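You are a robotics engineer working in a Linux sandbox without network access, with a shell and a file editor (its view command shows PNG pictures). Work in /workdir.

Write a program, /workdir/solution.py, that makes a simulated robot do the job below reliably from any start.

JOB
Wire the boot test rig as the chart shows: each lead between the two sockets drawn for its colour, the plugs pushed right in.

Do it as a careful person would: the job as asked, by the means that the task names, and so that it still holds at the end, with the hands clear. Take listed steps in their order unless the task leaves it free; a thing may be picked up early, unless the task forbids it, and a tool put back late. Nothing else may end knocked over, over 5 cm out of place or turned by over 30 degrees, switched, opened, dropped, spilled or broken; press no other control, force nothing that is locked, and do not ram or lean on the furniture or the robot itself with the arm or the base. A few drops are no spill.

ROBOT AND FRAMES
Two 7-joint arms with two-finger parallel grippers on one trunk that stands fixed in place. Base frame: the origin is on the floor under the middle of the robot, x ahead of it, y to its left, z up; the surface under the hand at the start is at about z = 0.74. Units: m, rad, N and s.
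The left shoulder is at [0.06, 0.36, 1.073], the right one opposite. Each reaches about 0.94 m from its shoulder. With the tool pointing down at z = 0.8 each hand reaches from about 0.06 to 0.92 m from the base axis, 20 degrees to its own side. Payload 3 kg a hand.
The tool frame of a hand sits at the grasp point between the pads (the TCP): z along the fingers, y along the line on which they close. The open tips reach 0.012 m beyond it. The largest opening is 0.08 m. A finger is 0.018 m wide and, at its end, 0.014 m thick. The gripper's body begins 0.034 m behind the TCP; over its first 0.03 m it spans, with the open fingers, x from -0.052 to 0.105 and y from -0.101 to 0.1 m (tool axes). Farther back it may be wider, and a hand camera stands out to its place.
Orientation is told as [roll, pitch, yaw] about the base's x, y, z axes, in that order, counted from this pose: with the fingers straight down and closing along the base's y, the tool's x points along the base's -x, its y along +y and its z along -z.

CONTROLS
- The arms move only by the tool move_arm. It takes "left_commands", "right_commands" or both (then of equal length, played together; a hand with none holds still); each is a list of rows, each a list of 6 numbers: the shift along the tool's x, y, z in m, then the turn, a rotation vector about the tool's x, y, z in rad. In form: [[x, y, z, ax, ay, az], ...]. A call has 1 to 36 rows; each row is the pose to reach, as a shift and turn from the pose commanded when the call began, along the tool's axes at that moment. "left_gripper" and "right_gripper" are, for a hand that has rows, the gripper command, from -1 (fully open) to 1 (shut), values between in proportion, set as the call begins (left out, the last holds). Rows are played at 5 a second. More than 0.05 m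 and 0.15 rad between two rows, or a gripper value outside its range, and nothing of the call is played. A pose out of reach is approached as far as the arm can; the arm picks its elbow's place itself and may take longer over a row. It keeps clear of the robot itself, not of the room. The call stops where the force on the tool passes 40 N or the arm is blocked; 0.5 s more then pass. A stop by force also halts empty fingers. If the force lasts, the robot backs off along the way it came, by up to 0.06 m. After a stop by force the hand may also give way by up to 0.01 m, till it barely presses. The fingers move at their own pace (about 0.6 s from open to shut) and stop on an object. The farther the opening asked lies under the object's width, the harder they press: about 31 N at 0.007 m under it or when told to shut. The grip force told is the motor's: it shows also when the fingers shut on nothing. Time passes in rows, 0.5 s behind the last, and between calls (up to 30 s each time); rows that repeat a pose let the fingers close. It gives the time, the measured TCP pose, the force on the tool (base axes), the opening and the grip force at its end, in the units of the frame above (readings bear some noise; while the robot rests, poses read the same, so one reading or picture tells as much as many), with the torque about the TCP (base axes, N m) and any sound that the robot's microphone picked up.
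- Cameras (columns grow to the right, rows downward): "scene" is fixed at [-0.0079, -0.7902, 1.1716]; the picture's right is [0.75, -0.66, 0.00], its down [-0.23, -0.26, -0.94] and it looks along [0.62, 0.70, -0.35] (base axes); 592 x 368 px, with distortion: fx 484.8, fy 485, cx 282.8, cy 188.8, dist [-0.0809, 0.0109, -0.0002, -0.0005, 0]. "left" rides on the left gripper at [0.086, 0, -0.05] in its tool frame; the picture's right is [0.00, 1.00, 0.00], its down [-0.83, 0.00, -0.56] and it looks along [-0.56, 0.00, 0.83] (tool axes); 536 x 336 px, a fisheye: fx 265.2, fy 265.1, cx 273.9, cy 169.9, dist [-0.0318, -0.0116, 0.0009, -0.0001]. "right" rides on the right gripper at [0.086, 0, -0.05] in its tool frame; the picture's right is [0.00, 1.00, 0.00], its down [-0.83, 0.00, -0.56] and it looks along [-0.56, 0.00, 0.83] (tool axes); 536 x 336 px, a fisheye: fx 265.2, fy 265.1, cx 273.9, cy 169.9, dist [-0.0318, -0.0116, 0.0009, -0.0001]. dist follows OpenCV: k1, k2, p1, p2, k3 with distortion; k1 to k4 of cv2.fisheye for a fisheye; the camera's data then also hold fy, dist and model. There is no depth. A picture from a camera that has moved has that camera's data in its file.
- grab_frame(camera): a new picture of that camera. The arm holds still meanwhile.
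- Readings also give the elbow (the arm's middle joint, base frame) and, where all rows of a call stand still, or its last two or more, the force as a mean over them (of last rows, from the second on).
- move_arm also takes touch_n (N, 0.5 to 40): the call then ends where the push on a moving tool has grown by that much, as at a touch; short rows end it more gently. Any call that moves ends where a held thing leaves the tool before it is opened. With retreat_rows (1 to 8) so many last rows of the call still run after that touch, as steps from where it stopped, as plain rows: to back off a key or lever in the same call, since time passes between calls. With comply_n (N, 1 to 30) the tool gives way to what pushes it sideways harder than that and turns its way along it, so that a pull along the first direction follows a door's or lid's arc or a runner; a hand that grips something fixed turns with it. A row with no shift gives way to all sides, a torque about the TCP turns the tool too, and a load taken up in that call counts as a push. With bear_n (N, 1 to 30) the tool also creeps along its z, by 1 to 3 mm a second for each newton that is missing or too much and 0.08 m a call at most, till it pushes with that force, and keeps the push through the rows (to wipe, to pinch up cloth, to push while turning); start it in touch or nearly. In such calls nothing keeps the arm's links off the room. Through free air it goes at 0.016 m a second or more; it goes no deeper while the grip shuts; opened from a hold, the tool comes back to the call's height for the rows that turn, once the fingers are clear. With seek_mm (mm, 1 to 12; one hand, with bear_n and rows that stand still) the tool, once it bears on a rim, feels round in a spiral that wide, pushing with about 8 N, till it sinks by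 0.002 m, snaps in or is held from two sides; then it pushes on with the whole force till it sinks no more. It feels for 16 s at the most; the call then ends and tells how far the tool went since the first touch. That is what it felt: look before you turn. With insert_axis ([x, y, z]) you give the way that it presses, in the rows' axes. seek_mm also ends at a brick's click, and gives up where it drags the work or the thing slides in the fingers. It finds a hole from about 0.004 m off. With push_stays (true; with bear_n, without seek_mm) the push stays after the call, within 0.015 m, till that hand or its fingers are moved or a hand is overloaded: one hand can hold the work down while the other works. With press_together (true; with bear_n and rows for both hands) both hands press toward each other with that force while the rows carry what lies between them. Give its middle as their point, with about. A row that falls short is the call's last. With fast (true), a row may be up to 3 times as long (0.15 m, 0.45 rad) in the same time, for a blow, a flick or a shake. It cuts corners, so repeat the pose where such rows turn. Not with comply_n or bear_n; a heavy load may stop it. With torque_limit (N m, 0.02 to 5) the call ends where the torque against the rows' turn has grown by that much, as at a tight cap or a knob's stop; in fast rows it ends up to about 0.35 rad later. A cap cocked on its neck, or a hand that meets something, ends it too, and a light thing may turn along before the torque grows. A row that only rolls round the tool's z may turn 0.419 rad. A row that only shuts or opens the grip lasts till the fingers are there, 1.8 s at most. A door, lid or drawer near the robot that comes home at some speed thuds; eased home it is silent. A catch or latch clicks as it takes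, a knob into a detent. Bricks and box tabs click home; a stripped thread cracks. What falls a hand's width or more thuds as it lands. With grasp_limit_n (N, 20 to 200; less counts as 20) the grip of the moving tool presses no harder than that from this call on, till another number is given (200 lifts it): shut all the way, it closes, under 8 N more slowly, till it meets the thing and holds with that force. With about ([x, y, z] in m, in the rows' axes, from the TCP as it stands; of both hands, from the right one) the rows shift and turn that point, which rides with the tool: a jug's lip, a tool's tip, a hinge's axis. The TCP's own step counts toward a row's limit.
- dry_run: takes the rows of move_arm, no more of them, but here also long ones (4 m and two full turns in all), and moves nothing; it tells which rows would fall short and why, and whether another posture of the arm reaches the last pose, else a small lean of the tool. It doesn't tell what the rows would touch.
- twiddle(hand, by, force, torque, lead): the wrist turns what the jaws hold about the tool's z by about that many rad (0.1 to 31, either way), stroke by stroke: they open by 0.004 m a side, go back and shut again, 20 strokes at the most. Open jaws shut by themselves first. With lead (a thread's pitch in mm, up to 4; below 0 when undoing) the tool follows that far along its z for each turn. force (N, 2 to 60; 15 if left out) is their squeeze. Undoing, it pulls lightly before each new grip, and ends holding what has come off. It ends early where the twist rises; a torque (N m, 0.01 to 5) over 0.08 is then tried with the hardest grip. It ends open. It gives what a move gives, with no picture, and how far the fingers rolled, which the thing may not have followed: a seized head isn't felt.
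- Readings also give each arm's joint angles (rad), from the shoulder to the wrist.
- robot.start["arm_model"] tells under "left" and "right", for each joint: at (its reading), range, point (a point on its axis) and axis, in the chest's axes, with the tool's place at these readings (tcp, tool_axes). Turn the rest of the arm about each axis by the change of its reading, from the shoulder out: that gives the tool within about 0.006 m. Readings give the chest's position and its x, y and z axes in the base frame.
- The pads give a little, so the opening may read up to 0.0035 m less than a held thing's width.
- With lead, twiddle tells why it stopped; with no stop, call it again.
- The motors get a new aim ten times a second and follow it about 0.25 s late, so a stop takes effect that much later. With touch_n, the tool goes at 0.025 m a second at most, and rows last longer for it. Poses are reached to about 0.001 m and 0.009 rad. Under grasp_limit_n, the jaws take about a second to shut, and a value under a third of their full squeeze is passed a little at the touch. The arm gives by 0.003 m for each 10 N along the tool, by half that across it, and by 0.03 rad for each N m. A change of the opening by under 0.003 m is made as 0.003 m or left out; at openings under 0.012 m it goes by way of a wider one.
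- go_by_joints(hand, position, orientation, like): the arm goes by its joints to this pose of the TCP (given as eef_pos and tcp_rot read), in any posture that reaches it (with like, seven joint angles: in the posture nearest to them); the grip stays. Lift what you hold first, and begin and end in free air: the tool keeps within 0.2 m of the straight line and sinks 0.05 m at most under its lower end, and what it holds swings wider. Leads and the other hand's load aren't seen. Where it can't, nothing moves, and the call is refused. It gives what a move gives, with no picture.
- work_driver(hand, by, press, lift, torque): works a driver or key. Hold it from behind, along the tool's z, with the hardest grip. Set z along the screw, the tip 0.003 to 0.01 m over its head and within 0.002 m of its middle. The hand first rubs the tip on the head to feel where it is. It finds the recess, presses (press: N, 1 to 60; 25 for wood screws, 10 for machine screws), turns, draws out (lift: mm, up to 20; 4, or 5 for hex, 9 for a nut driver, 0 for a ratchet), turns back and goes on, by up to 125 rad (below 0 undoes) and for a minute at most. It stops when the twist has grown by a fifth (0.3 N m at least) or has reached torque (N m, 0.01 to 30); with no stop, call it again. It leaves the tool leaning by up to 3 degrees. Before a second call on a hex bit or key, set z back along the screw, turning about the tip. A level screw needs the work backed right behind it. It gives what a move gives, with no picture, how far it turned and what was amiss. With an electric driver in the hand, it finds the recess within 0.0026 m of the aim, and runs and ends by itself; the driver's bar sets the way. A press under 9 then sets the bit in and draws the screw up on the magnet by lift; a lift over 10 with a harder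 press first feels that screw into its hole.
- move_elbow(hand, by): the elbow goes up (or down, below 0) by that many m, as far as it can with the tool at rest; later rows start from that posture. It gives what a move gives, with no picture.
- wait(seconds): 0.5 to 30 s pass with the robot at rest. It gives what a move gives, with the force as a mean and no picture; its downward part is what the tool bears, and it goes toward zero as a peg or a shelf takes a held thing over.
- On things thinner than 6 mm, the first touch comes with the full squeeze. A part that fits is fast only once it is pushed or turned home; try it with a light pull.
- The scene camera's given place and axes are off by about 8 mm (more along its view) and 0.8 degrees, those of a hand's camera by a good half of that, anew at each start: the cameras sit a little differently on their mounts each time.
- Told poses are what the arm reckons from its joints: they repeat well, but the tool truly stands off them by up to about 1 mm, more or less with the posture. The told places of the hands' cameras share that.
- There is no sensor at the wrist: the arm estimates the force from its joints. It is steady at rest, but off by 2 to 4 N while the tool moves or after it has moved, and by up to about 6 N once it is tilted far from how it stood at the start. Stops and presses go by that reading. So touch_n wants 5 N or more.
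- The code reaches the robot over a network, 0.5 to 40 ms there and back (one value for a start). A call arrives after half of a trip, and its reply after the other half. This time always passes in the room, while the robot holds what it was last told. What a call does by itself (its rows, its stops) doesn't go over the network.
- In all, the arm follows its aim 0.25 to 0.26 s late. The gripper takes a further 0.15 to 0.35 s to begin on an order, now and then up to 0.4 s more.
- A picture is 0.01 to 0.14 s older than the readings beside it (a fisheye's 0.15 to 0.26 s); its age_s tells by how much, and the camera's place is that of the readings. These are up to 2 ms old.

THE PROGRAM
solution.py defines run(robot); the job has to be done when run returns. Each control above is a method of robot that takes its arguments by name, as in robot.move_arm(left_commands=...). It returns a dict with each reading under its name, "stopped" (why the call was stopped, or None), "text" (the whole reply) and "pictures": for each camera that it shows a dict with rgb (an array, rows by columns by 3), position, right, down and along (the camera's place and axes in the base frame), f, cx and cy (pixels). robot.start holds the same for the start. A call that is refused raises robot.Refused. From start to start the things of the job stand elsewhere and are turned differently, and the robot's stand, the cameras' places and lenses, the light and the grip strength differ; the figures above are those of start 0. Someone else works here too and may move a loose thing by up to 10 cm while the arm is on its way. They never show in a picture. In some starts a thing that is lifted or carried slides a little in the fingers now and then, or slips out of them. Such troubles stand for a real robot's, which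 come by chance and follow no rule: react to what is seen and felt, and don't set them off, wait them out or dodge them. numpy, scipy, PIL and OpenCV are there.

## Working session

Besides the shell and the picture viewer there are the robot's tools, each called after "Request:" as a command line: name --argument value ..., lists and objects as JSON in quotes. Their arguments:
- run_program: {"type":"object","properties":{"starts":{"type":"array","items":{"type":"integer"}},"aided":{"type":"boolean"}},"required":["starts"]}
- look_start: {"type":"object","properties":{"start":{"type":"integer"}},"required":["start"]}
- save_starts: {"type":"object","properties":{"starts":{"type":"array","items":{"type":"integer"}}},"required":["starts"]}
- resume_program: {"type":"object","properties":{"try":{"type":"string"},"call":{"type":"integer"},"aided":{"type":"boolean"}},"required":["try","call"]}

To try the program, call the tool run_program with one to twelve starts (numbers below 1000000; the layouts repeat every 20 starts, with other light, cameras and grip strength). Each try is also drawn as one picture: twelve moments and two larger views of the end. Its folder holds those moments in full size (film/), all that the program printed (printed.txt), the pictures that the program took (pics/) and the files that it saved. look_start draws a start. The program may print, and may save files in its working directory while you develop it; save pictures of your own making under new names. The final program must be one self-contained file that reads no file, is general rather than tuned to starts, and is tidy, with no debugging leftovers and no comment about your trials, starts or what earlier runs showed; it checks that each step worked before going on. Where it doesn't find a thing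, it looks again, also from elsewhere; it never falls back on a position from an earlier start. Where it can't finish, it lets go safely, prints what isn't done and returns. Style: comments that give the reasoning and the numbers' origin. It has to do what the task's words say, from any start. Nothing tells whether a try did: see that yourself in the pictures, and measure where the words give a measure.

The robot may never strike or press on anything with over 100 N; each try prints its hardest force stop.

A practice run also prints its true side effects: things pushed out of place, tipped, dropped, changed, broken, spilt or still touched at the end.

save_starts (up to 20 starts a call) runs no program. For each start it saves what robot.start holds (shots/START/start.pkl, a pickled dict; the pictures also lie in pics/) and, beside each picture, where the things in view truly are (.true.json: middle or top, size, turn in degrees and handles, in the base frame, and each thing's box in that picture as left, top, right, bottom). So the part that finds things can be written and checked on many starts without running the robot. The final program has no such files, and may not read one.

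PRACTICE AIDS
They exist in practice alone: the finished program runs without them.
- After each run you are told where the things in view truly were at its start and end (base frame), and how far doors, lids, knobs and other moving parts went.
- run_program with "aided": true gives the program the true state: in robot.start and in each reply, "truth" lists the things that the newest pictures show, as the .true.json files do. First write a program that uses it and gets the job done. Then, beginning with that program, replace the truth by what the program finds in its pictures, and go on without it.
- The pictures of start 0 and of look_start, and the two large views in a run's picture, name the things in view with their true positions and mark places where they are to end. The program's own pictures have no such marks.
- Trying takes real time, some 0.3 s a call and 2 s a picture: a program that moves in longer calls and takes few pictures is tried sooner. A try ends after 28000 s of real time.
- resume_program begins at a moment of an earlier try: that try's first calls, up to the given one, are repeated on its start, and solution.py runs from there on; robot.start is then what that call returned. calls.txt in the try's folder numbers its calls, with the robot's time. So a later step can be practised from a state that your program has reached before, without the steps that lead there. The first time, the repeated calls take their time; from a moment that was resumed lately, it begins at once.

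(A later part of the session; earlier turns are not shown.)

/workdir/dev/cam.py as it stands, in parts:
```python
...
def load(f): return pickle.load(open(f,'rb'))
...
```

View /workdir/v/a.png

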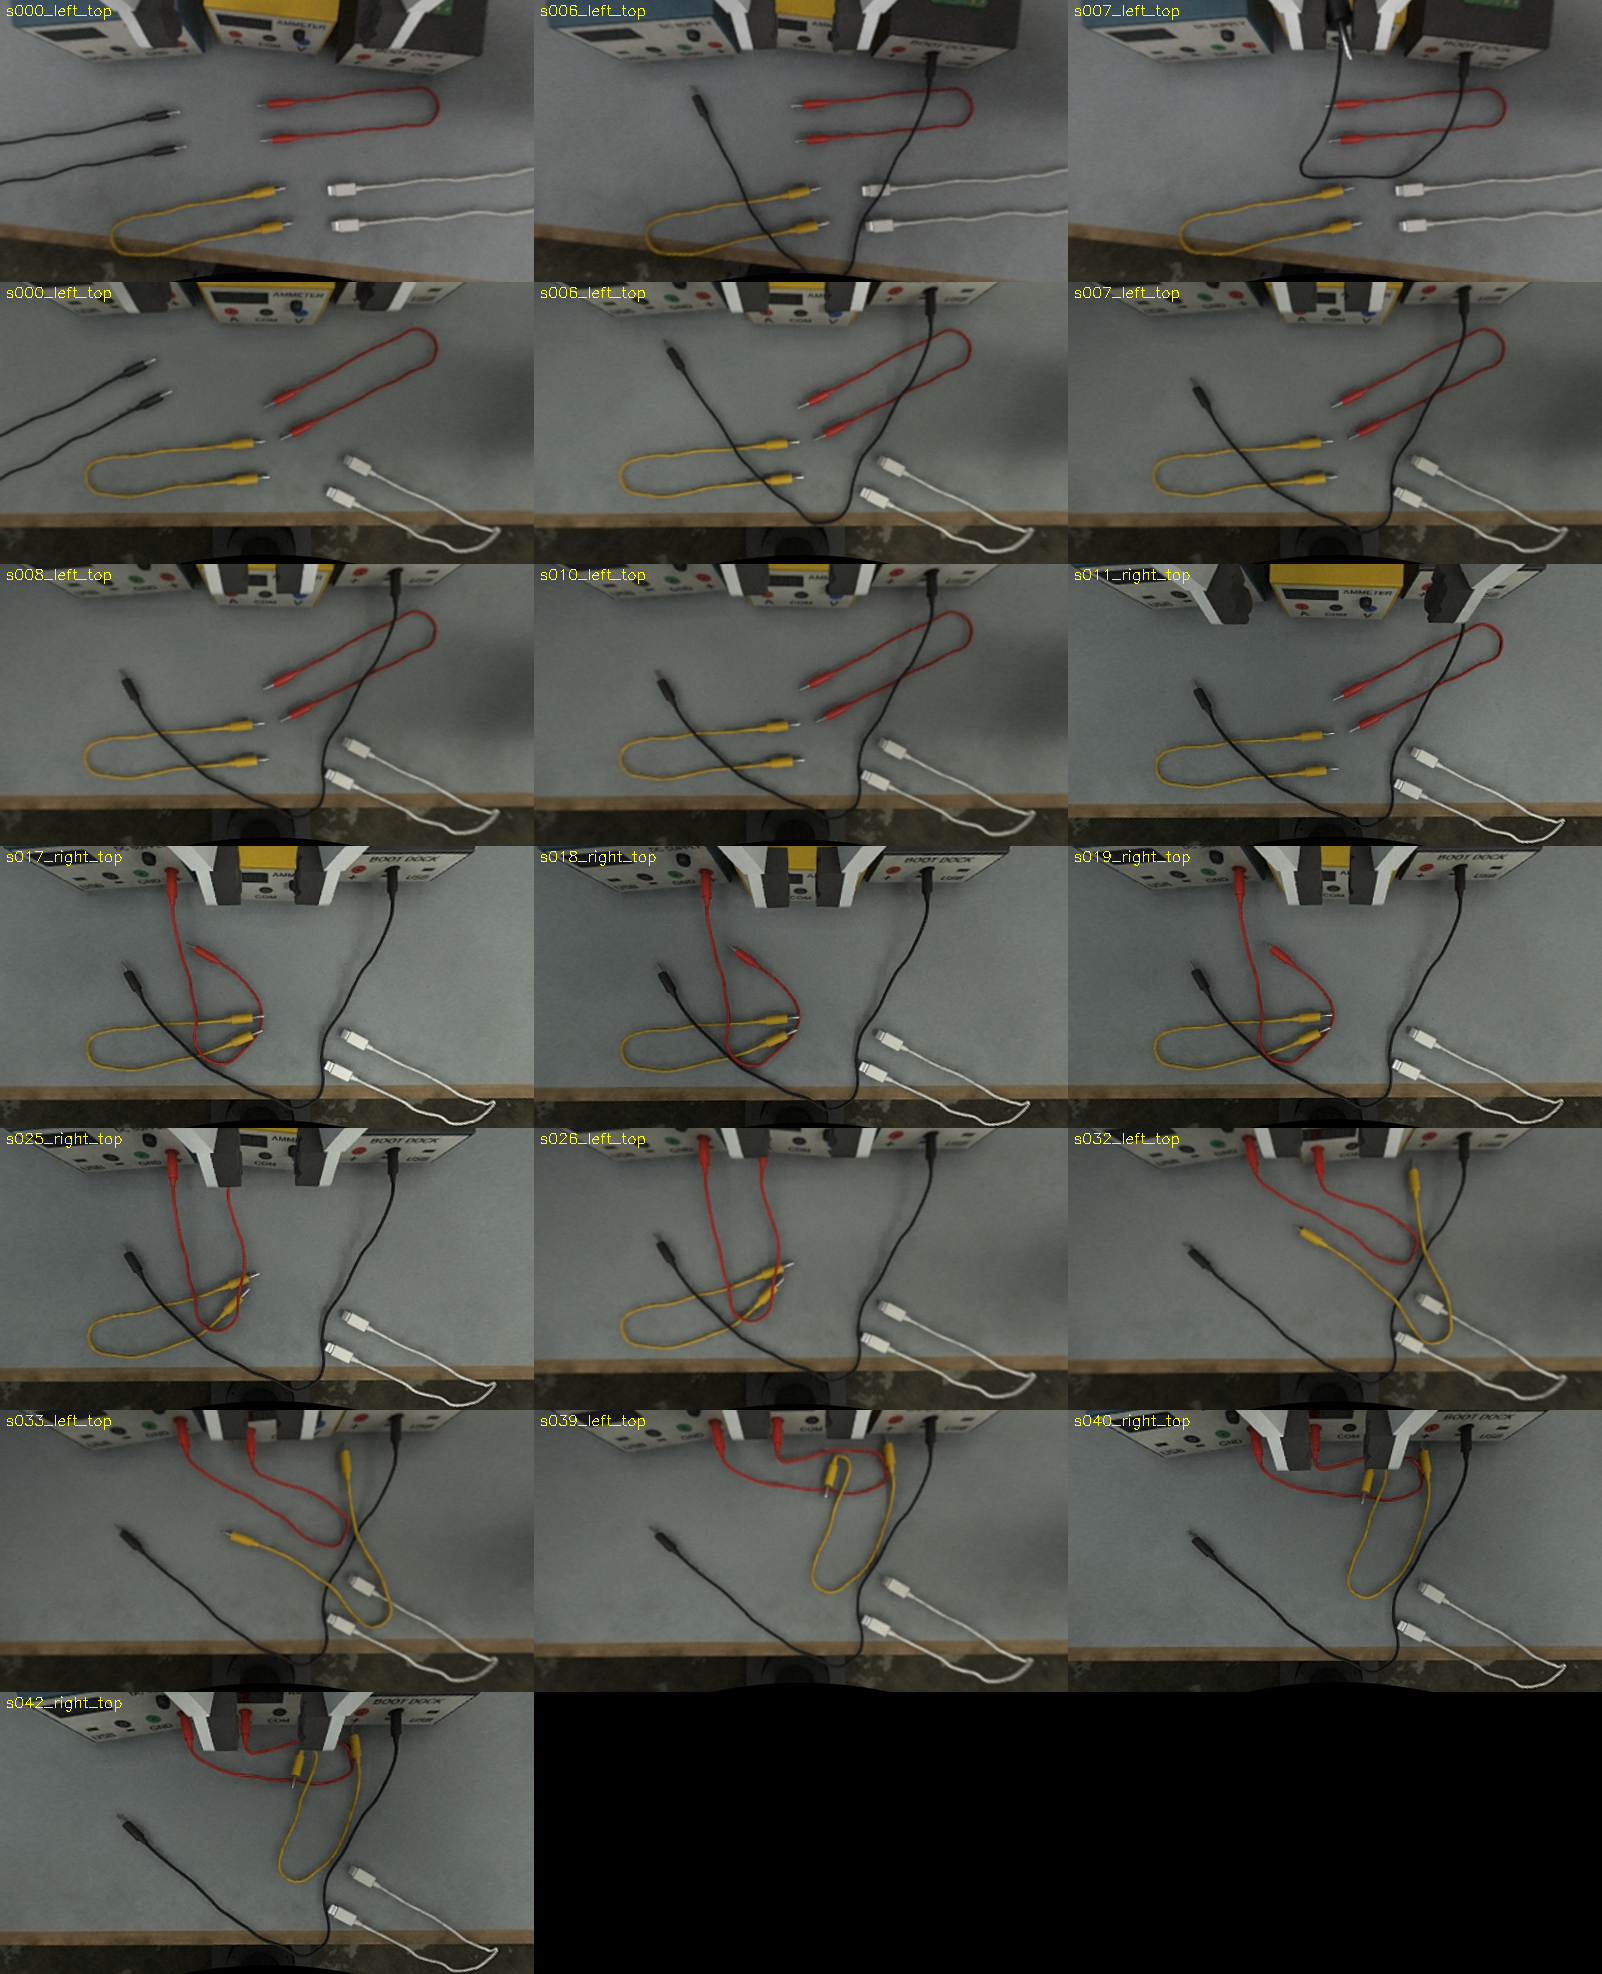

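```bash
cd /workdir; python3 - <<'E'
import sys,glob,os; sys.path.insert(0,'dev')
from cam import *
ims=[]
fs=[f for f in sorted(glob.glob('runs/005_start12/s*.pkl')) if any(k in f for k in('held','carry','front','_in'))]
for f in fs:
    im=load(f)['pic']['rgb'][206:336,204:344]; im=cv2.resize(im,None,fx=1.6,fy=1.6,interpolation=cv2.INTER_CUBIC); im=cv2.convertScaleAbs(im,alpha=1.5)
    cv2.putText(im,os.path.basename(f)[:-4],(2,12),0,0.4,(255,255,0),1); ims.append(im)
while len(ims)%8: ims.append(ims[0]*0)
cv2.imwrite('v/a.png',np.vstack([np.hstack(ims[i:i+8]) for i in range(0,len(ims),8)])[:,:,::-1])
E
grep -A3 "SEEK 132" runs/005_start12/log.txt | cut -c1-150; grep ^TOP runs/005_start12/log.txt | sed -n '6,7p;10p' | cut -c1-600
```

```text
SEEK 132.9 stopped in row 10 (right hand): it sank and bears again, or is held from two sides; the commanded pose is now the measured one [-10.28, -1.
INHAND in [10.8  0.4 -7. ] 90 -88.0
go right t=135.6 err [ 0.3  0.  -0.2] 0.2 F [-1.2, -0.6, 0.6] w 0.0238 q [ 1.2  1.  -0.6  1.5  0.5  0.4  0.4] 
go right t=136.5 err [ 0.9 -1.  -1.6] 0.2 F [0.1, -0.4, 0.5] w 0.0238 q [ 1.3  0.8 -0.7  1.7  0.5  0.4  0.4] 
TOP [('b', [0.7, -0.189, 0.774], 90.0, 90), ('b', [0.576, 0.151, 0.746], 120.0, 88), ('r', [0.54, -0.073, 0.746], 27.0, 90), ('r', [0.582, -0.051, 0.746], 27.0, 90), ('y', [0.475, -0.009, 0.746], 6.0, 90), ('y', [0.523, -0.003, 0.746], 7.0, 90), ('w', [0.449, -0.133, 0.744], -26.0, 89), ('w', [0.491, -0.155, 0.744], -28.0, 90), ('a', [0.764, -0.035, 0.782], -92.0, 0), ('b', [0.782, 0.149, 0.787], -86.0, 0), ('b', [0.79, -0.191, 0.774], -90.0, 0)]
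TOP [('b', [0.7, -0.189, 0.774], 90.0, 90), ('b', [0.576, 0.152, 0.746], 121.0, 88), ('r', [0.693, 0.085, 0.774], -88.0, 89), ('r', [0.611, 0.055, 0.746], -31.0, 90), ('y', [0.496, -0.003, 0.746], 23.0, 90), ('y', [0.522, -0.003, 0.746], 6.0, 90), ('w', [0.449, -0.133, 0.744], -26.0, 89), ('w', [0.491, -0.155, 0.744], -28.0, 90), ('a', [0.764, -0.035, 0.782], -92.0, 0), ('b', [0.79, -0.191, 0.774], -90.0, 0), ('b', [0.784, 0.149, 0.787], -85.0, 0)]
TOP [('b', [0.7, -0.189, 0.774], 90.0, 90), ('b', [0.576, 0.152, 0.746], 123.0, 88), ('r', [0.693, 0.085, 0.774], -88.0, 90), ('r', [0.698, 0.013, 0.774], -95.0, 90), ('y', [0.519, 0.011, 0.746], 45.0, 90), ('y', [0.548, 0.003, 0.746], 22.0, 90), ('w', [0.449, -0.133, 0.744], -26.0, 89), ('w', [0.491, -0.155, 0.744], -28.0, 90), ('a', [0.784, -0.038, 0.782], -96.0, 0), ('b', [0.79, -0.191, 0.774], -90.0, 0), ('b', [0.784, 0.149, 0.787], -85.0, 0)]
```

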